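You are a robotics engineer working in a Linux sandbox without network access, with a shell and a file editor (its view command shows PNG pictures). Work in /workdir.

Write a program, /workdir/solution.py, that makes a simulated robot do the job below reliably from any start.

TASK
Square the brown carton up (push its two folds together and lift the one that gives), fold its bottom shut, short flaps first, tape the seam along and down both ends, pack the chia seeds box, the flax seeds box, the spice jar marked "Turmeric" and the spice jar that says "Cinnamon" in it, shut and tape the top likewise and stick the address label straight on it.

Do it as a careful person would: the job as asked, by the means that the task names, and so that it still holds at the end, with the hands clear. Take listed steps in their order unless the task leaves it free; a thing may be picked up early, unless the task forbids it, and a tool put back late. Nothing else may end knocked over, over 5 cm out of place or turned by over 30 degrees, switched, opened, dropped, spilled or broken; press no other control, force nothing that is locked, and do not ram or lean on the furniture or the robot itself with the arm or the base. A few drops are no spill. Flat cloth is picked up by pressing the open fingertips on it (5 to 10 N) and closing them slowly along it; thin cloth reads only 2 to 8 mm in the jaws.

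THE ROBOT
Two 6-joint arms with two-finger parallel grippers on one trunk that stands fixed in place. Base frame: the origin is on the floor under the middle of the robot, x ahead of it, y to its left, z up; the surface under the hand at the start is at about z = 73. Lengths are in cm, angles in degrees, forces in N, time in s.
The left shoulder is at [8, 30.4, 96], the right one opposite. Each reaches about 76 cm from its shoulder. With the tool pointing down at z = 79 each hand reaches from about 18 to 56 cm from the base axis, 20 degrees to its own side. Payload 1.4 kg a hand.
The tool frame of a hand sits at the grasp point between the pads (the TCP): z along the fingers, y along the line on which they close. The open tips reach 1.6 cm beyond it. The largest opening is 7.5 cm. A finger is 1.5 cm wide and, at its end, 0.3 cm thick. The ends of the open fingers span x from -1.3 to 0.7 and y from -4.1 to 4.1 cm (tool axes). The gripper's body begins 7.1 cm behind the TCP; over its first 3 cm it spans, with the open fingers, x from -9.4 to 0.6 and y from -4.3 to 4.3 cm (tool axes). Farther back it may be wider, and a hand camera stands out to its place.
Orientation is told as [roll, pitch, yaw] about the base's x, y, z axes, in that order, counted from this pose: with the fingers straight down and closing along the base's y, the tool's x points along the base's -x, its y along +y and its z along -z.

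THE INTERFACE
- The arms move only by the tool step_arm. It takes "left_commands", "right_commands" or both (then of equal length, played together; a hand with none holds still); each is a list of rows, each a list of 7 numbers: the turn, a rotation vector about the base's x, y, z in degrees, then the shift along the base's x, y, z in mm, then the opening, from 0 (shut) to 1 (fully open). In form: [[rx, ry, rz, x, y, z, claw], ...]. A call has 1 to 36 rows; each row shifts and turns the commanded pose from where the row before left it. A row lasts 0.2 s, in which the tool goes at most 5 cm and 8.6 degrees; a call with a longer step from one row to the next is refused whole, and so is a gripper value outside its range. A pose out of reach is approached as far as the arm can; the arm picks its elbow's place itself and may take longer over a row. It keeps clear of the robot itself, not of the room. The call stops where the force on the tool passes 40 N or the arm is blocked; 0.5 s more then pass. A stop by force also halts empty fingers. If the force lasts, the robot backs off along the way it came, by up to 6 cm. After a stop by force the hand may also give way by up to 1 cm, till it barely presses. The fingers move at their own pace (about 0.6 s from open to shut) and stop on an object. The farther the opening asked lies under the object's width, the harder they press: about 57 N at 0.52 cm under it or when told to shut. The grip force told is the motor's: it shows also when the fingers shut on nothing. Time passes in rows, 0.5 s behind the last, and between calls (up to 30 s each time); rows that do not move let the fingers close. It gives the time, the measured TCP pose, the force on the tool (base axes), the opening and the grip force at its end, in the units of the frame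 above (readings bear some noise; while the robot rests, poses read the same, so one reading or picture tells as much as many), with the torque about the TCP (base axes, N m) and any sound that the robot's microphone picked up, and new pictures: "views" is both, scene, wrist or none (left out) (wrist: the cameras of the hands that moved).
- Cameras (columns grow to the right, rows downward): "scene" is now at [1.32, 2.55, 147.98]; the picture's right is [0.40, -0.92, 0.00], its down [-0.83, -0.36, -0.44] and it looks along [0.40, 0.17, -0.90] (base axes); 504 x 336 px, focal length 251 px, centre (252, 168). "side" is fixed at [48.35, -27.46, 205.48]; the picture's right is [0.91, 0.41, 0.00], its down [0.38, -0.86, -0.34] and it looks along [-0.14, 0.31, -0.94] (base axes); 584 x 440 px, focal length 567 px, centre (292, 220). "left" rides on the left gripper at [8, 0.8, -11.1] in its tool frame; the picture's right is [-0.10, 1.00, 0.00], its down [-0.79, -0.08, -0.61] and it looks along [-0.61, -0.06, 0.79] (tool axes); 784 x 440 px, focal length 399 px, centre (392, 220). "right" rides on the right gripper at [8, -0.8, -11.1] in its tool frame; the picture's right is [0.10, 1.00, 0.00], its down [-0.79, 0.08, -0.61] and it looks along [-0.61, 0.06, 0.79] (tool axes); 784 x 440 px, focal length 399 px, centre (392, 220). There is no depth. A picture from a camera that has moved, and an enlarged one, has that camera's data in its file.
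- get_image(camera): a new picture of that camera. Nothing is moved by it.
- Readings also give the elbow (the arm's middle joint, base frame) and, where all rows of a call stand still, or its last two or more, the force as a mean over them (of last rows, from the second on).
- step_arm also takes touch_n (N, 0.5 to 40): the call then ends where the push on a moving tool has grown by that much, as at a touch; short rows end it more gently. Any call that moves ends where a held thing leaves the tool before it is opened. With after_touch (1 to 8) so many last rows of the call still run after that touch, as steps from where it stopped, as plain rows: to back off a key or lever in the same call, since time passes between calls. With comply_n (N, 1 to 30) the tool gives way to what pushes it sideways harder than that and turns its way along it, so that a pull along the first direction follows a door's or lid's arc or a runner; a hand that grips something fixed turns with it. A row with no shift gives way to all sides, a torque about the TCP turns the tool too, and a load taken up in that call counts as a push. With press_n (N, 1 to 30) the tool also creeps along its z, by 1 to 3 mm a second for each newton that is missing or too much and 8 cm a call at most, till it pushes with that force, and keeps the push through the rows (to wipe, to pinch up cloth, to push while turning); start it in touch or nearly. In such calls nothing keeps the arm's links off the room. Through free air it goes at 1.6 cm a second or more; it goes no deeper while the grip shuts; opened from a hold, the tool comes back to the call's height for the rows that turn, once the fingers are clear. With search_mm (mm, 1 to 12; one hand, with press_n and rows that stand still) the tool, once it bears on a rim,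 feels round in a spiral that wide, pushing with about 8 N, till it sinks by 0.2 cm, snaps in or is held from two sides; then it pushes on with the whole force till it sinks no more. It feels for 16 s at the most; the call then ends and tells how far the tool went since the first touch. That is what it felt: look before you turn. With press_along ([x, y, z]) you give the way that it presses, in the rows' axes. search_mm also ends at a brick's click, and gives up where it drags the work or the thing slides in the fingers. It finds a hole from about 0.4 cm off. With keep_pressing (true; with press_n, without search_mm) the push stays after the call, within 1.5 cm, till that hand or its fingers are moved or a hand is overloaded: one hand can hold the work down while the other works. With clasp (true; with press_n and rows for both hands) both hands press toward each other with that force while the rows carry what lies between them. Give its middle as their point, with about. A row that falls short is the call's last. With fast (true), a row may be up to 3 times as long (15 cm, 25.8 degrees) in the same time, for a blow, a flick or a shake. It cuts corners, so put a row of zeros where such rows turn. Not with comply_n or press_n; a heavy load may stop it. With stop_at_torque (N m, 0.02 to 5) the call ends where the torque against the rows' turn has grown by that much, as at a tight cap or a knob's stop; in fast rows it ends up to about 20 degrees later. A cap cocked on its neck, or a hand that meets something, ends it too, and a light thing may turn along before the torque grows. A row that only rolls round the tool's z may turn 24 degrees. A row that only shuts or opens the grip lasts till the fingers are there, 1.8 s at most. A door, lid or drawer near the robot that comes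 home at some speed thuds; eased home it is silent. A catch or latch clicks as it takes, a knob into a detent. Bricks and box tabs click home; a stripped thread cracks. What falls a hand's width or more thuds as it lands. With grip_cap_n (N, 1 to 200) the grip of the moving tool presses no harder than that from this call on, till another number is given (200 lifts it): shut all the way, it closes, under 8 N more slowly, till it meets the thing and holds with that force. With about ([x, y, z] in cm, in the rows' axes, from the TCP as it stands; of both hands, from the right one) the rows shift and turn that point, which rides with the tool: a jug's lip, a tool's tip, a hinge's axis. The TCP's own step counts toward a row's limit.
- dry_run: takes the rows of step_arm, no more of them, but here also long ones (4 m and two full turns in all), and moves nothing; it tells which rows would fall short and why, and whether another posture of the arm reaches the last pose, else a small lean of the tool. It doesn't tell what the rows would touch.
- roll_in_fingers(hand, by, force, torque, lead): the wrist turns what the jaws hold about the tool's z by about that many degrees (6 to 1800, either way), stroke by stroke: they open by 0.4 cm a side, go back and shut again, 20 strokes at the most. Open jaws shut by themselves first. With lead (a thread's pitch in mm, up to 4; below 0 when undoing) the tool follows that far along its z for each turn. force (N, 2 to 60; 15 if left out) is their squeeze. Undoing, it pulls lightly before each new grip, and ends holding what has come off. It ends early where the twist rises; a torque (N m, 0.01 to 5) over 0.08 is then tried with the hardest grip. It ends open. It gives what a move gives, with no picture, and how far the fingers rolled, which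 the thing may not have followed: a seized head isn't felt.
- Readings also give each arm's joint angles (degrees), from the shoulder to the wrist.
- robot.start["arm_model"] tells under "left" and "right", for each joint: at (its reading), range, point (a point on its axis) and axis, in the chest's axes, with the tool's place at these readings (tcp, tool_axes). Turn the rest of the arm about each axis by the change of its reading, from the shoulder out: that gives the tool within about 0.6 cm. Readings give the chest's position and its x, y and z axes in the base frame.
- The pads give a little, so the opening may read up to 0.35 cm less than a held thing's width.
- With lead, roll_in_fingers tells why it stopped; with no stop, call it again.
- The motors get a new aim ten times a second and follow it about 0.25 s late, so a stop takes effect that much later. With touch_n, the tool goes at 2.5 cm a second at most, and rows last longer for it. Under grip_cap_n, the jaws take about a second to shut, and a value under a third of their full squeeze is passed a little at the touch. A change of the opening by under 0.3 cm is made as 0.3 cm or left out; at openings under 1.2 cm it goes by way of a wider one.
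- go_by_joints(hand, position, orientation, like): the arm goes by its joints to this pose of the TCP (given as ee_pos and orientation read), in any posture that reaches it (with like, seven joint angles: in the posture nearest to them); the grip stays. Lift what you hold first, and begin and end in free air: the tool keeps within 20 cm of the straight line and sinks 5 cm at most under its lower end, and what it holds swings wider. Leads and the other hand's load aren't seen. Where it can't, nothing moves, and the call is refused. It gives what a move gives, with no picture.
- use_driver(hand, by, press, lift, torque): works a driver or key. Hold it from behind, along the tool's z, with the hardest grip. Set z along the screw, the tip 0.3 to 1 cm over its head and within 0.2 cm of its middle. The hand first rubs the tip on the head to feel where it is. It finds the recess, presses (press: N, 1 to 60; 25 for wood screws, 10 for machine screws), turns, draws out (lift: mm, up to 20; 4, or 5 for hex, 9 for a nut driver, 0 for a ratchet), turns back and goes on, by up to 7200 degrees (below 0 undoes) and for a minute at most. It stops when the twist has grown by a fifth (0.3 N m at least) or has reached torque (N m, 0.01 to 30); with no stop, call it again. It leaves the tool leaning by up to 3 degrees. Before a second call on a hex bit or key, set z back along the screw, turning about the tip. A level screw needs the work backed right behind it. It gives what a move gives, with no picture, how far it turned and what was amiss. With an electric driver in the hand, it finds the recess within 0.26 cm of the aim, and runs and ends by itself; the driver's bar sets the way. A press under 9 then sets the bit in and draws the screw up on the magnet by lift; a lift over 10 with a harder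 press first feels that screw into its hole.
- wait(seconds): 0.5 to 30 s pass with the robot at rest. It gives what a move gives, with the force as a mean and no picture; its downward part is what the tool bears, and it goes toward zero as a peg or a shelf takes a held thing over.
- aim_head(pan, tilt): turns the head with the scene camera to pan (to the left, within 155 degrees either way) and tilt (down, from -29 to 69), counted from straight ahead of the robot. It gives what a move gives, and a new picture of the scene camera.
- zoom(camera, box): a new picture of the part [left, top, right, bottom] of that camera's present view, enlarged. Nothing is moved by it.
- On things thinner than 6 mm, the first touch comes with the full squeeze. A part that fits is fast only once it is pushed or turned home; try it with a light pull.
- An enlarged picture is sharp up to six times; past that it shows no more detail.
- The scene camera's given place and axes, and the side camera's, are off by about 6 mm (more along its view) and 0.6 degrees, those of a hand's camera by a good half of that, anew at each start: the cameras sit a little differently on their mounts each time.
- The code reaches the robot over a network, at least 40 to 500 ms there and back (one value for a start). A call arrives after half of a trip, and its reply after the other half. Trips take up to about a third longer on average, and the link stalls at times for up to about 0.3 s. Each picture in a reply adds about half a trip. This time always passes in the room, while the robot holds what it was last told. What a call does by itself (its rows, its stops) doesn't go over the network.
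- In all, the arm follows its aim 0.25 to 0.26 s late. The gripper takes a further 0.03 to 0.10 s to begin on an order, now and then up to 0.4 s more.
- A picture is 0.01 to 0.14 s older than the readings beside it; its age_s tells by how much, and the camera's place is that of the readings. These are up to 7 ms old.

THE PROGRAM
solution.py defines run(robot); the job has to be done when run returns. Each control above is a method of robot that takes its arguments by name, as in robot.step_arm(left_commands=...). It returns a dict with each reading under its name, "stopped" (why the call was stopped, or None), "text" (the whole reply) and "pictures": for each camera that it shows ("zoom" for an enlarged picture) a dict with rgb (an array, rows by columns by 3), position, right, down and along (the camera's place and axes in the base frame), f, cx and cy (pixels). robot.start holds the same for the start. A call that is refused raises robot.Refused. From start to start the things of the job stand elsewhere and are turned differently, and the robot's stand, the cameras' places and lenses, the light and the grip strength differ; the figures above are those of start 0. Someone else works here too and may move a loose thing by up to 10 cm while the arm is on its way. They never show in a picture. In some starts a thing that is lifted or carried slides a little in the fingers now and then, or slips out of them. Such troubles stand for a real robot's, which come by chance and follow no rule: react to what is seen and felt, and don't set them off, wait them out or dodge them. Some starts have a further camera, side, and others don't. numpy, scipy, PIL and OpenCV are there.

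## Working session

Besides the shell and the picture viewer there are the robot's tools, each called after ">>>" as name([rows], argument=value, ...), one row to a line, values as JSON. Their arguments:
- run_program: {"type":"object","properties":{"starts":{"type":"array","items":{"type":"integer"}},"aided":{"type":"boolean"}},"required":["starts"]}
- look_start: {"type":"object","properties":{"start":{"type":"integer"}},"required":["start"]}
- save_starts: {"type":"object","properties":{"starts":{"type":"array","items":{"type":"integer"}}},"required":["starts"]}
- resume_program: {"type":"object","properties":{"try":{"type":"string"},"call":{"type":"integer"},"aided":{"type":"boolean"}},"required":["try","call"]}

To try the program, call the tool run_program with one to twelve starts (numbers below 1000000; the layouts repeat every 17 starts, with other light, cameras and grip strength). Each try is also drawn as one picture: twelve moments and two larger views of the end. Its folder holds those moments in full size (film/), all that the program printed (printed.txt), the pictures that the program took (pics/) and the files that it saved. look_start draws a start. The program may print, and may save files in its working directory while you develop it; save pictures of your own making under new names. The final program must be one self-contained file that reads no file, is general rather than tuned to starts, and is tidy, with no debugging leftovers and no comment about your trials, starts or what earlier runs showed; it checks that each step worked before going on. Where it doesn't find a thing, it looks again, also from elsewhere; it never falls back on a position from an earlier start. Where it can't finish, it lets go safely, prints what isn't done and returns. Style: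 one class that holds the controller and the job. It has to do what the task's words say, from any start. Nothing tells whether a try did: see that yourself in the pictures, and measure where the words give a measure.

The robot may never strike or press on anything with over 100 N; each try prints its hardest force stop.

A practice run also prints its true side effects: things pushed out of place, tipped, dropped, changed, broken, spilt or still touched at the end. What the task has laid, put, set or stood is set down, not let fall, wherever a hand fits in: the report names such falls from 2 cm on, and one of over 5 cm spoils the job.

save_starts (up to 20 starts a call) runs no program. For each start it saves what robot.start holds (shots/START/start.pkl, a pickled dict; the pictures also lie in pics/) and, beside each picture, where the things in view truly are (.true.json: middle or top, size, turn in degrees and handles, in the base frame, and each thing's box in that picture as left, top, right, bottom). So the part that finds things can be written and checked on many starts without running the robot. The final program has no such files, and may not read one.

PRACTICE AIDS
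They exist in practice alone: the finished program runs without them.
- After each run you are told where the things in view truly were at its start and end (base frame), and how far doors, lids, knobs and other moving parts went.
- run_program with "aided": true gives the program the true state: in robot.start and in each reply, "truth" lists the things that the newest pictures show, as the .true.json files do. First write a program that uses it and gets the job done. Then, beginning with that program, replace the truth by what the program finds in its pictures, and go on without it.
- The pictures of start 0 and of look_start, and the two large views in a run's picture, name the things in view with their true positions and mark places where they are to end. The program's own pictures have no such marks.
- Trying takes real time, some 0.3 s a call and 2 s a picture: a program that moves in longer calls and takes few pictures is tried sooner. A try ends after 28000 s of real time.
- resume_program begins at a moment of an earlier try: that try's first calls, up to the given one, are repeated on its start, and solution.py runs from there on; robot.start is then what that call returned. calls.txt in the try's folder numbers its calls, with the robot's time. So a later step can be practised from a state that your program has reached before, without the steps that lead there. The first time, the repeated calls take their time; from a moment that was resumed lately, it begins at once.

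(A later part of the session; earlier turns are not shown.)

```bash
cd /workdir && cat > /tmp/v2.py <<'E'
from S import *
s=[d['rgb'] for d in fetch(sorted(glob.glob('runs/*/shots.pkl'))[-1])]
sheet([cv2.resize(a,(760,int(760*a.shape[0]/a.shape[1]))) for a in s],2,.8)
E
./py /tmp/v2.py
```

```text
(no output)
```

View /workdir/view/a.png

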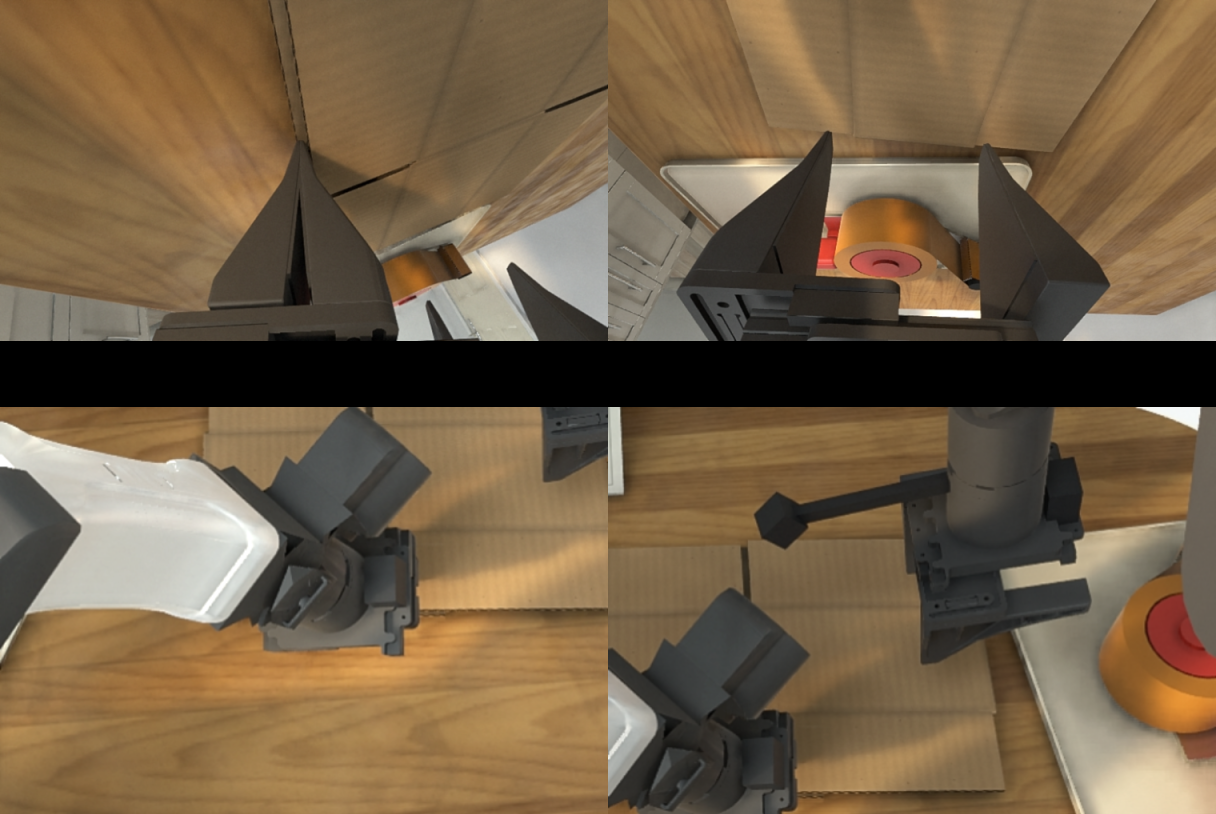

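```bash
cd /workdir && ./build dev/rd.py runs/098_start163/st_0066*
```

```text
(no output)
```

>>> resume_program(try="098_start163", call=95)

```text
start 163: the program ran to its end; ended at 293 s after 4 calls; force stops 0; side effects: kit carton back is still touched; kit carton front bottom is still touched; picture: runs/115_start163/film.png
truly, at the start (base frame, cm): brown carton middle [40.4, -20.5, 73.2], turned -105.0 degrees; chia seeds box middle [41.2, 14.2, 77.2], turned -85.0 degrees; brown carton inside top [36.4, -19.4, 79.8], turned -105.0 degrees; flax seeds box middle [41.4, 3.5, 77.2], turned -94.0 degrees; spice jar middle [32.7, 13.8, 77.0], turned -79.0 degrees; spice jar middle [32.9, 3.3, 77.0], turned -97.0 degrees; address label middle [51.4, 9.2, 81.0], turned -89.0 degrees; lid middle [32.9, 3.3, 79.9], turned -97.0 degrees; lid middle [32.7, 13.8, 79.9], turned -79.0 degrees; parcel parts tray middle [45.3, 9.1, 73.4], turned -89.0 degrees; brown carton left bottom flap middle [33.6, -16.0, 73.8], turned to 0.0 degrees (shut 90.0, open 0.0); brown carton front bottom flap middle [32.6, -18.3, 73.2], turned to 0.0 degrees (shut 90.0, open 0.0); label feeder middle [55.2, 9.3, 77.2], turned -89.0 degrees; brown carton left wall middle [41.1, -18.1, 73.8], turned to 2.0 degrees (shut 90.0, open 0.0); brown carton back bottom flap middle [29.1, -30.8, 74.0], turned to 0.0 degrees (shut 90.0, open 0.0); brown carton back wall middle [37.0, -33.0, 74.0], turned to 178.0 degrees (shut 90.0, open 0.0)
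truly, at the end (base frame, cm): chia seeds box middle [41.2, 14.2, 77.2], turned -85.0 degrees; brown carton inside top [43.1, -15.7, 79.9], turned -93.0 degrees; flax seeds box middle [41.4, 3.5, 77.2], turned -94.0 degrees; spice jar middle [32.7, 13.8, 77.0], turned -79.0 degrees; spice jar middle [32.9, 3.3, 77.0], turned -97.0 degrees; address label middle [51.4, 9.2, 81.0], turned -89.0 degrees; brown carton front bottom flap middle [39.2, -15.4, 73.2], turned to -0.0 degrees (shut 90.0, open 0.0); brown carton left bottom flap middle [39.7, -12.9, 73.8], turned to 0.5 degrees (shut 90.0, open 0.0); brown carton back wall middle [46.5, -28.9, 74.0], turned to 178.0 degrees (shut 90.0, open 0.0); brown carton left wall middle [47.5, -13.4, 73.8], turned to 2.0 degrees (shut 90.0, open 0.0); brown carton back bottom flap middle [38.4, -28.4, 74.0], turned to 0.0 degrees (shut 90.0, open 0.0); brown carton back top flap middle [54.6, -29.4, 74.0], turned to 0.0 degrees (shut 90.0, open 0.0); lid middle [32.9, 3.3, 79.9], turned -97.0 degrees; red tape gun middle [44.1, -57.9, 76.4], turned 2.0 degrees; brown carton left top flap middle [55.2, -13.9, 73.8], turned to 0.0 degrees (shut 90.0, open 0.0); brown carton front top flap middle [55.4, -16.4, 73.2], turned to 0.0 degrees (shut 90.0, open 0.0)
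truly, parts that move: brown carton left bottom flap turns from 90 (shut) to 0 (open) degrees: 0 at the start, 0 to 0.5 on the way, 0.5 at the end; brown carton front bottom flap turns from 90 (shut) to 0 (open) degrees: 0 at the start, 0 to 0 on the way, -0 at the end; brown carton left wall turns from 90 (shut) to 0 (open) degrees: 2 at the start, 2 to 2 on the way, 2 at the end; brown carton back bottom flap turns from 90 (shut) to 0 (open) degrees: 0 at the start, 0 to 0 on the way, 0 at the end; brown carton back wall turns from 90 (shut) to 0 (open) degrees: 178 at the start, 178 to 178 on the way, 178 at the end; brown carton right wall turns from 90 (shut) to 0 (open) degrees: 2 at the start, 2 to 2 on the way, 2 at the end; brown carton right top flap turns from 90 (shut) to 0 (open) degrees: -0 at the start, -0 to -0 on the way, -0 at the end; brown carton back top flap turns from 90 (shut) to 0 (open) degrees: 0 at the start, 0 to 0 on the way, 0 at the end
tips [array([ 36.46, -14.22,   0.21]), array([ 46.03, -38.55,   1.17])] [[0.0, -0.3, 11.2], [-0.2, -0.7, 6.1]]
```

```bash
cd /workdir && ./py /tmp/v2.py
```

```text
(no output)
```

View /workdir/view/a.png

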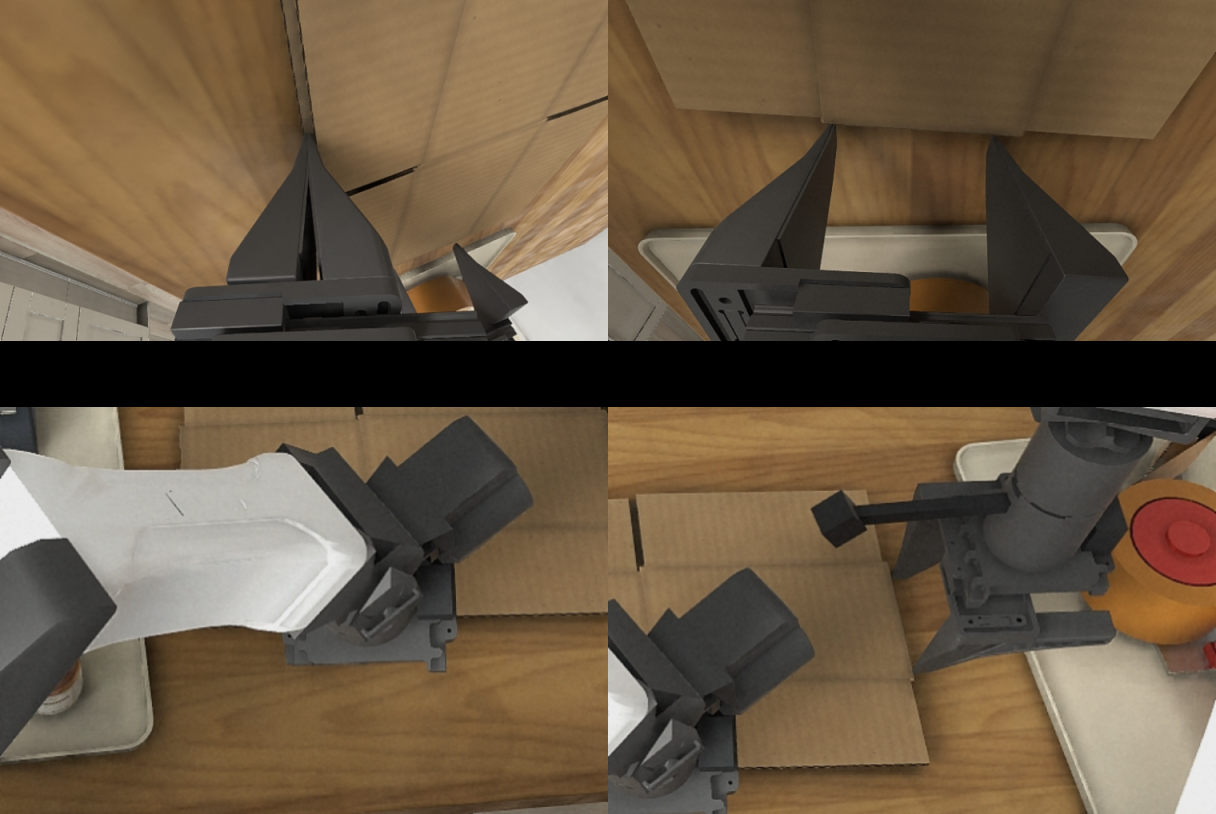

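```bash
cd /workdir && cat > /tmp/e.py <<'E'
from tools.ed import sub
s=open('src/g_open.py').read()
a=s.index('    def pin_strip('); b=s.index('    def overbend(')
s=s[:a]+s[b:]
s=s.replace('''    def start_opening(self, extra_steps):
''','''    def step_off(self, hand, edge, offsets, drop):
        """Sets fingertips down on the flat carton, and then ever farther out till they come down lower. Returns that pose."""
        levels = []
        for frame in shift(offsets) @ edge:
            self.move(hand, shift(1.8 * Z) @ frame, frame, step=.5)
            levels.append(self.fingertip(hand)[2])
            self.note('probe', hand, levels[-1] - TABLE)
            if levels[-1] < levels[0] - drop:
                self.note('stepped off', hand, np.array(levels) - TABLE)
                return frame
            self.move(hand, shift(1.8 * Z) @ frame, step=1, hold=0)
        raise Trouble('did not feel the edge of the flat carton')

    def start_opening(self):
''')
s=s.replace('''        """Holds the left fold's lower layer and pushes the right fold towards it, lifting it as it gives."""''',
'''        """Pins the narrow strip of the lower layer that stands out, pushes the right fold towards the left one and lifts it."""''')
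s=s.replace('''        pin = self.pin_strip(pin, near, extra_steps)
        self.move('right', way[1], step=1, hold=2)
''','''        pin = shift(.2 * up) @ self.step_off('left', pin, np.outer(np.r_[-1.2, np.arange(-.45, 1.2, .14)], near), .25)
        self.move('left', pushing(pin, -12 * up), hold=2)
        self.step_off('right', shift(-.2 * up) @ way[1], np.outer([-2.2, 0, .5, 1, 1.5, 2], e), .4)
''')
s=s.replace("self.start_opening(extra_steps=attempt % 3)","self.start_opening()").replace("        for attempt in range(9):\n            if self.carton['skew'] > 86","        for _ in range(9):\n            if self.carton['skew'] > 86")
open('src/g_open.py','w').write(s)

sub('src/l_label.py','''        take = shift(self.check_thing('label', hand)) @ plan['take']
        take = take @ self.steer(hand, take[:3])
''','''        moved_by = self.check_thing('label', hand)
        take = shift(moved_by * (np.linalg.norm(moved_by) > 1.6)) @ plan['take']
        take = take @ self.steer(hand, take[:3])
''')
sub('src/l_label.py','''        if quality < .2:
            raise Trouble('the label is not in the fingers')''','''        if quality < .27:
            self.load[hand] = self.label_plan = None
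            raise Trouble('the label is not in the fingers')''')
sub('src/l_label.py',"plan['place'], [-3.4], 3.2","plan['place'], [-2.7], 3.2")
sub('src/l_label.py','''        self.move(presser, on, over)

''','''        self.move(presser, on, over)
        self.park()
        try:
            self.find_stuck_label(plan['place'])
        except Trouble:  # it clings to a finger, so it is pinched again
            self.grip(hand, 0)
            self.load[hand] = label_load(plan['grip'])
            raise

''')
sub('src/l_label.py','''        if not self.label_plan or not self.label_plan['peeled']:
            self.label_plan = dict(self.best_plan('stick the label on', self.label_plans('left') + self.label_plans('right')), peeled=False)
            self.peel_label(self.label_plan)
            self.label_plan['peeled'] = True
        if self.load[self.label_plan['hand']]:
            self.lay_label(self.label_plan)
        self.park()
''','''        if not self.label_plan:
            self.peel_label(self.best_plan('stick the label on', self.label_plans('left') + self.label_plans('right')))
        if self.load[self.label_plan['hand']]:
            self.lay_label(self.label_plan)
''')
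sub('src/l_label.py','''        self.move(hand, *take[3:], step=.5)
        self.load[hand] = label_load(plan['grip'])
''','''        self.move(hand, *take[3:], step=.5)
        self.load[hand], self.label_plan = label_load(plan['grip']), plan
''')
sub('src/m_job.py','''        peeled = self.label_plan and self.label_plan['peeled']
        self.find_things([name for name in THINGS if name not in self.packed and not (name == 'label' and peeled)], picture)
''','''        gone = [*self.packed] + ['label'] * bool(self.label_plan)
        self.find_things([name for name in THINGS if name not in gone], picture)
''')
E
PYTHONPATH=. python3 /tmp/e.py; grep -n "peeled'\]" src/*.py dev/*.py; cat src/j_gun.py; cat dev/mockmore.py | head -60
```

```text
    # ------------------------------------------------------------ the tape gun

    def look_for_gun(self):
        points = corners(slab(self.solids['trays'][1][0], (46, 46, 4)))
        self.clear_view(np.concatenate([corners(solid) for solid in self.solids['tape gun']]))
        picture = self.look(points)
        self.take_tone_of_wood(picture)
        self.search(self.find_gun, picture, self.solids['trays'][1][0][:3, 3])

    def gun_ways(self, places, camera_side):
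        """For places (x, y, yaw) of the lying gun and for several grips: poses over the handle and at it, and a rating."""
        lean, place = ([TAPING_LEAN], [-5.8]) if camera_side > 0 else grid([28, 40, 15, 0, -10], [-7.3])
        grips = gun_grip(camera_side, np.array(lean), np.array(place))
        frames = standing(*np.transpose(places), GUN_LEVEL)[:, None] @ grips
        ways = shift([8 * Z, 3 * Z, 0 * Z]) @ frames[:, :, None]
        rating = self.rate('right', ways.reshape(-1, 3, 4, 4), self.obstacles(['tape gun']), opening=5, tips=4)
        return ways, rating.reshape(ways.shape[:2]), grips

    def take_gun(self, camera_side):
        """Takes the gun by its handle and lifts it, with the hand's camera towards its nose (1) or away (-1)."""
        place = self.things['tape gun']
        (ways,), (rating,), grips = self.gun_ways([place], camera_side)
        index = self.best('take the tape gun', rating)
        way = ways[index]
        self.travel('right', way[0], 5, hold=0)
        self.confirm('tape gun', self.solids['tape gun'], lambda change: gun_model(change @ standing(*place, GUN_LEVEL)))
        self.move('right', *way[1:], step=1, hold=2)
        self.grip('right', 0, hold=6, grip_cap_n=200)
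        if not 1.6 < self.width('right') < 2.8:
            self.grip('right', 5)
            self.move('right', way[0])
            raise Trouble('did not get hold of the tape gun')
        grip = np.linalg.inv(standing(*place, GUN_LEVEL)) @ self.hand_pose('right')
        grip[1, 3] = grips[index][1, 3]
        self.load['right'] = gun_load(grip)
        self.solids['tape gun'] = []
        self.move('right', way[1], way[0], step=1.2)

    def measure_gun(self):
        """Corrects how the gun sits in the hand, from the head's view of it. Returns how well it fits."""
        held, hand = self.load['right']['frame'], self.hand_pose('right')
        picture = self.look(np.concatenate([corners(solid) for solid in gun_solids(hand @ held)]))

        def changed(values):
            return shift(values[:3]) @ pose(spin(values[3:])) @ held

        guesses = [(0, 0, 0, 0, angle, 0) for angle in (0, -6, 6, -14, 14)]
        values, quality = fit_best([picture], lambda v: gun_model(hand @ changed(v)), guesses, (.5, .3, .3, 1.2, 4, 1.2), keep=2)
        self.note('gun', values, quality)
        self.load['right'] = gun_load(np.linalg.inv(changed(values)))
        return quality

    def lay_gun(self, place):
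        """Lays the held gun down at a place (x, y, yaw)."""
        frame = standing(*place, GUN_LEVEL)
        down = frame @ np.linalg.inv(self.load['right']['frame'])
        self.travel('right', shift(6 * Z) @ down, hold=0)
        self.move('right', shift(1.5 * Z) @ down, shift(-.3 * Z) @ down, step=.7, hold=2)
        self.load['right'] = None
        self.move('right', down)
        self.grip('right', 5)
        self.things['tape gun'], self.solids['tape gun'] = np.array(place), gun_solids(frame)
        self.move('right', shift(8 * Z) @ down, hold=0)

    def handy_gun_place(self):
        """A place on the gun's tray at which the wrist can take it with its camera either way, also if it is a little off."""
        x, y = self.solids['trays'][1][0][:2, 3]
        places = np.column_stack(grid(x + np.array([-5, -2.5, 0, 2.5]), y + np.array([-2, 0]), np.arange(0, 70, 5)))
        rating = np.min([self.gun_ways(places + error, side)[1].max(1) for side in (1, -1)
                         for error in ((1, -1, 3), (-1, 1, -3))], 0)
        return places[self.best('turn the tape gun', rating, np.linalg.norm((places - (x, y, 0)) * (.05, .05, .01), axis=1))]

    def fetch_gun(self):
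        """Takes the gun for taping; as it first lies, it has to be turned on its tray for that."""
        self.look_for_gun()
        if self.gun_rest is None:
            self.gun_home, self.gun_rest = self.things['tape gun'], self.handy_gun_place()
        if self.gun_ways([self.things['tape gun']], 1)[1].max() < .3:
            self.take_gun(-1)
            self.lay_gun(self.gun_rest)
            self.look_for_gun()
        self.take_gun(1)

    def return_gun(self):
        """Puts the gun back as it lay."""
        for _ in range(3):
            self.look_for_gun()
            apart = self.things['tape gun'] - self.gun_home
            if np.linalg.norm(apart[:2]) < 2 and abs(wrap(apart[2])) < 12:
                return
            self.take_gun(-1)
            self.lay_gun(self.gun_home)
        raise Trouble('the tape gun does not lie as it did')
def stand(s, x=39.5, y=-16, yaw=-90, upper=(0,0,0,0), lower=(0,0,0,0)):
    s.carton = dict(frame=standing(x, y, yaw, 84.3 if lower[0] < 45 else TABLE + HEIGHT/2 + BOARD), skew=90, upper=np.array(upper, float), lower=np.array(lower, float))
Mock.stand = stand
Mock.pin_strip = lambda s, e, o, n: (s.move('left', e), e)[1]
Mock.check_thing = lambda s, n, h: np.zeros(3)
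Mock.measure_gun = lambda s: 1
def _grip(s, hand, opening, hold=3, **o):
    r = CartonPacker.grip(s, hand, opening, hold, **o)
    if opening == 0 and 'grip_cap_n' in o: s.reading[hand + '_gripper_width'] = {10: 3.5, 16: 3.5, 20: 3.85, 200: 2.1}.get(o['grip_cap_n'], .3)
    return r
Mock.grip = _grip
Mock.steer = lambda s, hand, frames, **o: (s.move(hand, *frames), np.eye(4))[1]
M.Refused = type('Refused', (Exception,), {})
Mock.measure_label = lambda s, h: 1
Mock.find_stuck_label = lambda s, e: e
Mock.is_taped = lambda s: s.carton['upper'][[NEAR, FAR]].min() > 78
flute_angle = lambda *a: None
import S; S.flute_angle = flute_angle
Mock.take_tone_of_wood = lambda s, p: Dev.take_tone_of_wood(s, p) if p else None
def _sq(s): s.solids['unknown'] = []; Dev.square_up(s)
Mock.square_up = _sq
def _ins(s, step):
    step()
Mock.insist = _ins
Mock.confirm = Mock.confirm_carton = lambda s, *a: None
_rt = CartonPacker.roll_tape
Mock.roller_place = lambda s: apply(np.linalg.inv(carton_top(s.carton)) @ s.aim['right'][0] @ s.load['right']['frame'], ROLLER)
Mock.check_packed = lambda s, n, h: (s.park(h), n == 'chia seeds box' and not hasattr(s, 'once') and (setattr(s, 'once', 1), s.packed.__setitem__(n, shift(-.9 * Y) @ s.packed[n])))
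_call = Mock.call
def _c(s, name, **a):
    r = _call(s, name, **a); s.heard += 'rip'; return r
Mock.call = _c
```

```bash
cd /workdir && cat > /tmp/e.py <<'E'
from tools.ed import sub
sub('src/l_label.py','''        if (abs(values[:3]) > (.5, .5, 2.5)).any():
            self.load[hand] = label_load(np.linalg.inv(self.load[hand]['frame'] @ standing(*values[:3], 0)))
''','''        x, y, yaw, _ = values
        yaw -= np.clip(yaw, -3, 3)  # seen from the side, a label that hangs unevenly looks turned by that much
        self.load[hand] = label_load(np.linalg.inv(self.load[hand]['frame'] @ standing(x, y, yaw, 0)))
''')
sub('src/l_label.py','''from the head's view of it. Returns how well it fits."""
        frame = self.hand_pose(hand)''','''from the head's view of it."""
        frame = self.hand_pose(hand)''')
sub('dev/mockmore.py',"Mock.pin_strip = lambda s, e, o, n: (s.move('left', e), e)[1]","Mock.step_off = lambda s, h, e, o, d: (s.move(h, *(shift(o[[0, -1, 1]]) @ e)), e)[1]")
E
PYTHONPATH=. python3 /tmp/e.py
./build dev/allm.py && time python3 tools/mock3.py dev/allm.py 0 1 2 3 4 5 6 7 8 9 10 11 12 13 2>&1 | grep -v -E "^\s+(found|slide|cal|roll|twist|m q|tape)|^\[[0-9]+\] [0-9][0-9]" | cut -c1-200 | tail -50
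```

```text
The carton is packed, taped and labelled.
0 mock ok t=1220 cpu=18
The carton is packed, taped and labelled.
1 mock ok t=1181 cpu=16
The carton is packed, taped and labelled.
2 mock ok t=1188 cpu=15
The carton is packed, taped and labelled.
3 mock ok t=1179 cpu=17
The carton is packed, taped and labelled.
4 mock ok t=1209 cpu=15
The carton is packed, taped and labelled.
5 mock ok t=1186 cpu=16
The carton is packed, taped and labelled.
6 mock ok t=1215 cpu=14
The carton is packed, taped and labelled.
7 mock ok t=1181 cpu=14
The carton is packed, taped and labelled.
8 mock ok t=1149 cpu=14
The carton is packed, taped and labelled.
9 mock ok t=1171 cpu=15
The carton is packed, taped and labelled.
10 mock ok t=1186 cpu=15
The carton is packed, taped and labelled.
11 mock ok t=1172 cpu=14
The carton is packed, taped and labelled.
12 mock ok t=1202 cpu=15
The carton is packed, taped and labelled.
13 mock ok t=1211 cpu=15
real	3m35.058s
user	3m24.437s
sys	0m10.399s
```

```bash
cd /workdir && cat > dev/lab3.py <<'E'
def run(robot):
    b = Dev(robot); b.first = 15; dabs = b.dabs; missed = []
    def once(hands, label, places, *a):
        if len(places) == 1 and not missed: missed.append(1); places = [-5.8]
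        return dabs(hands, label, places, *a)
    b.dabs = once
    b.do_job(); keep('shots', [{'rgb': b.look(carton_top(b.carton)[None, :3, 3], 5)['rgb']}])
E
./build dev/lab3.py runs/108_start186/st_0491*
```

```text
(no output)
```

>>> resume_program(try="108_start186", call=491)

```text
start 186: the program ran to its end; ended at 1491 s after 92 calls; force stops 0; side effects: none; picture: runs/116_start186/film.png
truly, at the start (base frame, cm): brown carton middle [45.8, -10.5, 73.2], turned -88.0 degrees; chia seeds box middle [38.1, 24.2, 77.2], turned -19.0 degrees; brown carton inside top [41.5, -10.6, 79.8], turned -88.0 degrees; flax seeds box middle [47.9, 20.0, 77.2], turned -28.0 degrees; spice jar middle [34.9, 16.4, 77.0], turned -13.0 degrees; spice jar middle [44.5, 12.2, 77.0], turned -31.0 degrees; address label middle [46.9, 31.4, 81.0], turned -23.0 degrees; brown carton left bottom flap middle [37.9, -8.2, 73.8], turned to 0.0 degrees (shut 90.0, open 0.0); brown carton front bottom flap middle [37.6, -10.7, 73.2], turned to 0.0 degrees (shut 90.0, open 0.0); lid middle [34.9, 16.4, 79.9], turned -13.0 degrees; brown carton left wall middle [45.7, -7.9, 73.8], turned to 2.0 degrees (shut 90.0, open 0.0); brown carton back bottom flap middle [38.0, -23.7, 74.0], turned to 0.0 degrees (shut 90.0, open 0.0); lid middle [44.5, 12.2, 79.9], turned -31.0 degrees; label feeder middle [48.4, 34.9, 77.2], turned -23.0 degrees; brown carton back wall middle [46.2, -23.4, 74.0], turned to 178.0 degrees (shut 90.0, open 0.0); brown carton left top flap middle [53.4, -7.7, 73.8], turned to 0.0 degrees (shut 90.0, open 0.0)
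truly, at the end (base frame, cm): brown carton middle [52.4, -14.2, 78.0], turned -49.0 degrees; address label middle [36.9, 4.0, 73.0], turned -91.0 degrees; red tape gun middle [42.1, -49.3, 76.4], turned 26.0 degrees; parcel fittings tray middle [44.3, -46.9, 73.4], turned -98.0 degrees; label feeder middle [48.4, 34.9, 77.2], turned -23.0 degrees; brown carton back wall middle [42.4, -23.1, 78.0], turned to 90.6 degrees (shut 90.0, open 0.0)
truly, parts that move: brown carton left bottom flap turns from 90 (shut) to 0 (open) degrees: 0 at the start, 0 to 0 on the way, 0 at the end; brown carton front bottom flap turns from 90 (shut) to 0 (open) degrees: 0 at the start, 0 to 0 on the way, 0 at the end; brown carton left wall turns from 90 (shut) to 0 (open) degrees: 2 at the start, 2 to 89.4 on the way, 89.4 at the end; brown carton back bottom flap turns from 90 (shut) to 0 (open) degrees: 0 at the start, 0 to 0 on the way, 0 at the end; brown carton back wall turns from 90 (shut) to 0 (open) degrees: 178 at the start, 90.6 to 178 on the way, 90.6 at the end; brown carton left top flap turns from 90 (shut) to 0 (open) degrees: 0 at the start, 0 to 90 on the way, 89.9 at the end; brown carton right wall turns from 90 (shut) to 0 (open) degrees: 89.4 at the start, 89.4 to 89.4 on the way, 89.4 at the end; brown carton back top flap turns from 90 (shut) to 0 (open) degrees: 90.3 at the start, 90.3 to 90.3 on the way, 90.3 at the end
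   check [0.95 0.86 0.69] 0.46 108.62
   label [-0.14 -0.31  0.17  0.92] 0.47
   stuck [-0.09 -0.78 -0.13] 0.22
[518] in ['stick_label', 'lay_label', 'find_stuck_label']
   TROUBLE the label is not on the carton
  SEARCH q=1.19 at [ 47.2 -18.6  78.2] yaw -48.9 skew 91 up [90. 90. 90. 90.] [531]  
   label [ 0.76  0.79 -7.39  1.38] 0.08
[534] in ['stick_label', 'lay_label', 'measure_label']
   TROUBLE the label is not in the fingers
   found label 0.18 [ 43.03   9.77 245.84] (9.0, 5.8, 7.5)
  SEARCH q=1.19 at [ 47.2 -18.6  78.2] yaw -49.1 skew 91 up [90. 90. 90. 90.] [548]  
   check [ 0.07  0.26 -0.3 ] 0.12 222.82
[552] in ['stick_label', 'peel_label', 'check_thing']
   TROUBLE the label is no longer where it was
   found label 0.22 [ 33.57   3.46 178.49] (9.0, 5.8, 7.5)
  SEARCH q=1.19 at [ 47.2 -18.6  78.2] yaw -49.0 skew 91 up [90. 90. 90. 90.] [565]  
[565] in ['stick_label', 'best_plan', 'best', 'best']
   TROUBLE found no way to stick the label on
   found label 0.22 [ 33.53   3.46 178.5 ] (9.0, 5.8, 7.5)
  SEARCH q=1.18 at [ 47.2 -18.6  78.2] yaw -49.0 skew 91 up [90. 90. 90. 90.] [579]  
[579] in ['stick_label', 'best_plan', 'best', 'best']
   TROUBLE found no way to stick the label on
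Gave up: found no way to stick the label on. Not done: stick the label on, put the tape gun back, take the hands away
```

```bash
cd /workdir && cat > /tmp/e.py <<'E'
from tools.ed import sub
sub('src/l_label.py','''        self.move(hand, out @ correction, away, step=.5)
        self.move(presser, on, over)
''','''        self.move(hand, out @ correction, away, step=.5)
        self.grip(hand, 0)  # should the label cling to a finger, it is held again
        self.move(presser, on, over)
''')
sub('src/l_label.py','''        except Trouble:  # it clings to a finger, so it is pinched again
            self.grip(hand, 0)
''','''        except Trouble:
''')
E
PYTHONPATH=. python3 /tmp/e.py; ./build dev/lab3.py runs/108_start186/st_0491*; grep -h "found label" runs/{098,100,108}*/log.txt | awk '{print $3}' | sort | uniq -c | head -5
```

```text
      1 0.42
      1 0.43
      1 0.44
      4 0.45
      7 0.46
```

>>> resume_program(try="108_start186", call=491)

```text
start 186: the program ran to its end; ended at 1475 s after 53 calls; force stops 0; side effects: none; picture: runs/117_start186/film.png
truly, at the start (base frame, cm): brown carton middle [45.8, -10.5, 73.2], turned -88.0 degrees; chia seeds box middle [38.1, 24.2, 77.2], turned -19.0 degrees; brown carton inside top [41.5, -10.6, 79.8], turned -88.0 degrees; flax seeds box middle [47.9, 20.0, 77.2], turned -28.0 degrees; spice jar middle [34.9, 16.4, 77.0], turned -13.0 degrees; spice jar middle [44.5, 12.2, 77.0], turned -31.0 degrees; address label middle [46.9, 31.4, 81.0], turned -23.0 degrees; brown carton left bottom flap middle [37.9, -8.2, 73.8], turned to 0.0 degrees (shut 90.0, open 0.0); brown carton front bottom flap middle [37.6, -10.7, 73.2], turned to 0.0 degrees (shut 90.0, open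 0.0); lid middle [34.9, 16.4, 79.9], turned -13.0 degrees; brown carton left wall middle [45.7, -7.9, 73.8], turned to 2.0 degrees (shut 90.0, open 0.0); brown carton back bottom flap middle [38.0, -23.7, 74.0], turned to 0.0 degrees (shut 90.0, open 0.0); lid middle [44.5, 12.2, 79.9], turned -31.0 degrees; label feeder middle [48.4, 34.9, 77.2], turned -23.0 degrees; brown carton back wall middle [46.2, -23.4, 74.0], turned to 178.0 degrees (shut 90.0, open 0.0); brown carton left top flap middle [53.4, -7.7, 73.8], turned to 0.0 degrees (shut 90.0, open 0.0)
truly, at the end (base frame, cm): brown carton middle [52.4, -14.2, 78.0], turned -49.0 degrees; address label middle [48.9, -16.1, 83.0], turned -140.0 degrees; red tape gun middle [44.2, -46.5, 76.4], turned -8.0 degrees; parcel fittings tray middle [44.3, -46.9, 73.4], turned -98.0 degrees; label feeder middle [48.4, 34.9, 77.2], turned -23.0 degrees; brown carton back wall middle [42.4, -23.1, 78.0], turned to 90.6 degrees (shut 90.0, open 0.0)
truly, parts that move: brown carton left bottom flap turns from 90 (shut) to 0 (open) degrees: 0 at the start, 0 to 0 on the way, 0 at the end; brown carton front bottom flap turns from 90 (shut) to 0 (open) degrees: 0 at the start, 0 to 0 on the way, 0 at the end; brown carton left wall turns from 90 (shut) to 0 (open) degrees: 2 at the start, 2 to 89.4 on the way, 89.4 at the end; brown carton back bottom flap turns from 90 (shut) to 0 (open) degrees: 0 at the start, 0 to 0 on the way, 0 at the end; brown carton back wall turns from 90 (shut) to 0 (open) degrees: 178 at the start, 90.6 to 178 on the way, 90.6 at the end; brown carton left top flap turns from 90 (shut) to 0 (open) degrees: 0 at the start, 0 to 90 on the way, 89.9 at the end; brown carton right wall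 turns from 90 (shut) to 0 (open) degrees: 89.4 at the start, 89.4 to 89.4 on the way, 89.4 at the end; brown carton back top flap turns from 90 (shut) to 0 (open) degrees: 90.3 at the start, 90.2 to 90.3 on the way, 90.2 at the end
   check [0.91 0.91 0.4 ] 0.42 106.81
   label [-0.3  -0.23 -2.    0.94] 0.45
   stuck [ 0.86  0.28 -0.7 ] 0.60
   stuck [ 0.86  0.29 -0.68] 0.60
   stuck [ 0.86  0.28 -0.7 ] 0.60
   twist -0.70
[529] 15sticlabeon t=1447 real=144 cpu=3
   confirm tape gun 0.70 305
[543] 16puttapegunback t=1474 real=169 cpu=5
[543] 17takehandaway t=1474 real=169 cpu=5
The carton is packed, taped and labelled.
```

```bash
cd /workdir && cat > dev/lab3.py <<'E'
def run(robot):
    b = Dev(robot); b.first = b.last = 15; dabs, lay = b.dabs, b.lay_label; missed = []
    def once(hands, label, places, *a):
        if len(places) == 1 and not missed: missed.append(1); places = [-6.8]
        return dabs(hands, label, places, *a)
    b.dabs = once
    b.lay_label = lambda plan: lay(plan if missed else dict(plan, laid=shift(2 * Z) @ plan['laid']))
    b.do_job(); keep('shots', [{'rgb': b.look(carton_top(b.carton)[None, :3, 3], 5)['rgb']}])
E
./build dev/lab3.py runs/108_start186/st_0491*
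```

```text
(no output)
```

>>> resume_program(try="108_start186", call=491)

```text
start 186: the program ran to its end; ended at 1513 s after 69 calls; force stops 0; side effects: none; picture: runs/118_start186/film.png
truly, at the start (base frame, cm): brown carton middle [45.8, -10.5, 73.2], turned -88.0 degrees; chia seeds box middle [38.1, 24.2, 77.2], turned -19.0 degrees; brown carton inside top [41.5, -10.6, 79.8], turned -88.0 degrees; flax seeds box middle [47.9, 20.0, 77.2], turned -28.0 degrees; spice jar middle [34.9, 16.4, 77.0], turned -13.0 degrees; spice jar middle [44.5, 12.2, 77.0], turned -31.0 degrees; address label middle [46.9, 31.4, 81.0], turned -23.0 degrees; brown carton left bottom flap middle [37.9, -8.2, 73.8], turned to 0.0 degrees (shut 90.0, open 0.0); brown carton front bottom flap middle [37.6, -10.7, 73.2], turned to 0.0 degrees (shut 90.0, open 0.0); lid middle [34.9, 16.4, 79.9], turned -13.0 degrees; brown carton left wall middle [45.7, -7.9, 73.8], turned to 2.0 degrees (shut 90.0, open 0.0); brown carton back bottom flap middle [38.0, -23.7, 74.0], turned to 0.0 degrees (shut 90.0, open 0.0); lid middle [44.5, 12.2, 79.9], turned -31.0 degrees; label feeder middle [48.4, 34.9, 77.2], turned -23.0 degrees; brown carton back wall middle [46.2, -23.4, 74.0], turned to 178.0 degrees (shut 90.0, open 0.0); brown carton left top flap middle [53.4, -7.7, 73.8], turned to 0.0 degrees (shut 90.0, open 0.0)
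truly, at the end (base frame, cm): brown carton middle [52.4, -14.2, 78.0], turned -49.0 degrees; address label middle [49.4, -16.6, 83.0], turned -143.0 degrees; red tape gun middle [42.1, -49.3, 76.4], turned 26.0 degrees; parcel fittings tray middle [44.3, -46.9, 73.4], turned -98.0 degrees; label feeder middle [48.4, 34.9, 77.2], turned -23.0 degrees; brown carton back wall middle [42.4, -23.1, 78.0], turned to 90.6 degrees (shut 90.0, open 0.0)
truly, parts that move: brown carton left bottom flap turns from 90 (shut) to 0 (open) degrees: 0 at the start, 0 to 0 on the way, 0 at the end; brown carton front bottom flap turns from 90 (shut) to 0 (open) degrees: 0 at the start, 0 to 0 on the way, 0 at the end; brown carton left wall turns from 90 (shut) to 0 (open) degrees: 2 at the start, 2 to 89.4 on the way, 89.4 at the end; brown carton back bottom flap turns from 90 (shut) to 0 (open) degrees: 0 at the start, 0 to 0 on the way, 0 at the end; brown carton back wall turns from 90 (shut) to 0 (open) degrees: 178 at the start, 90.6 to 178 on the way, 90.6 at the end; brown carton left top flap turns from 90 (shut) to 0 (open) degrees: 0 at the start, 0 to 90 on the way, 89.9 at the end; brown carton right wall turns from 90 (shut) to 0 (open) degrees: 89.4 at the start, 89.4 to 89.4 on the way, 89.4 at the end; brown carton back top flap turns from 90 (shut) to 0 (open) degrees: 90.3 at the start, 90.2 to 90.3 on the way, 90.2 at the end
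   check [0.93 0.87 0.43] 0.45 107.68
   label [-0.25 -0.21 -1.41  0.88] 0.47
   stuck [ 0.04 -0.77 -0.67] 0.22
[518] in ['stick_label', 'lay_label', 'find_stuck_label']
   TROUBLE the label is not on the carton
  SEARCH q=1.19 at [ 47.2 -18.6  78.2] yaw -49.0 skew 91 up [90. 90. 90. 90.] [531]  
   label [ -0.5    1.2  -12.22   0.77] 0.48
   stuck [ 0.15  0.24 -3.62] 0.59
   stuck [ 0.16  0.24 -3.5 ] 0.59
   stuck [ 0.15  0.24 -3.52] 0.59
   twist -3.55
[559] 15sticlabeon t=1512 real=229 cpu=7
The carton is packed, taped and labelled.
```

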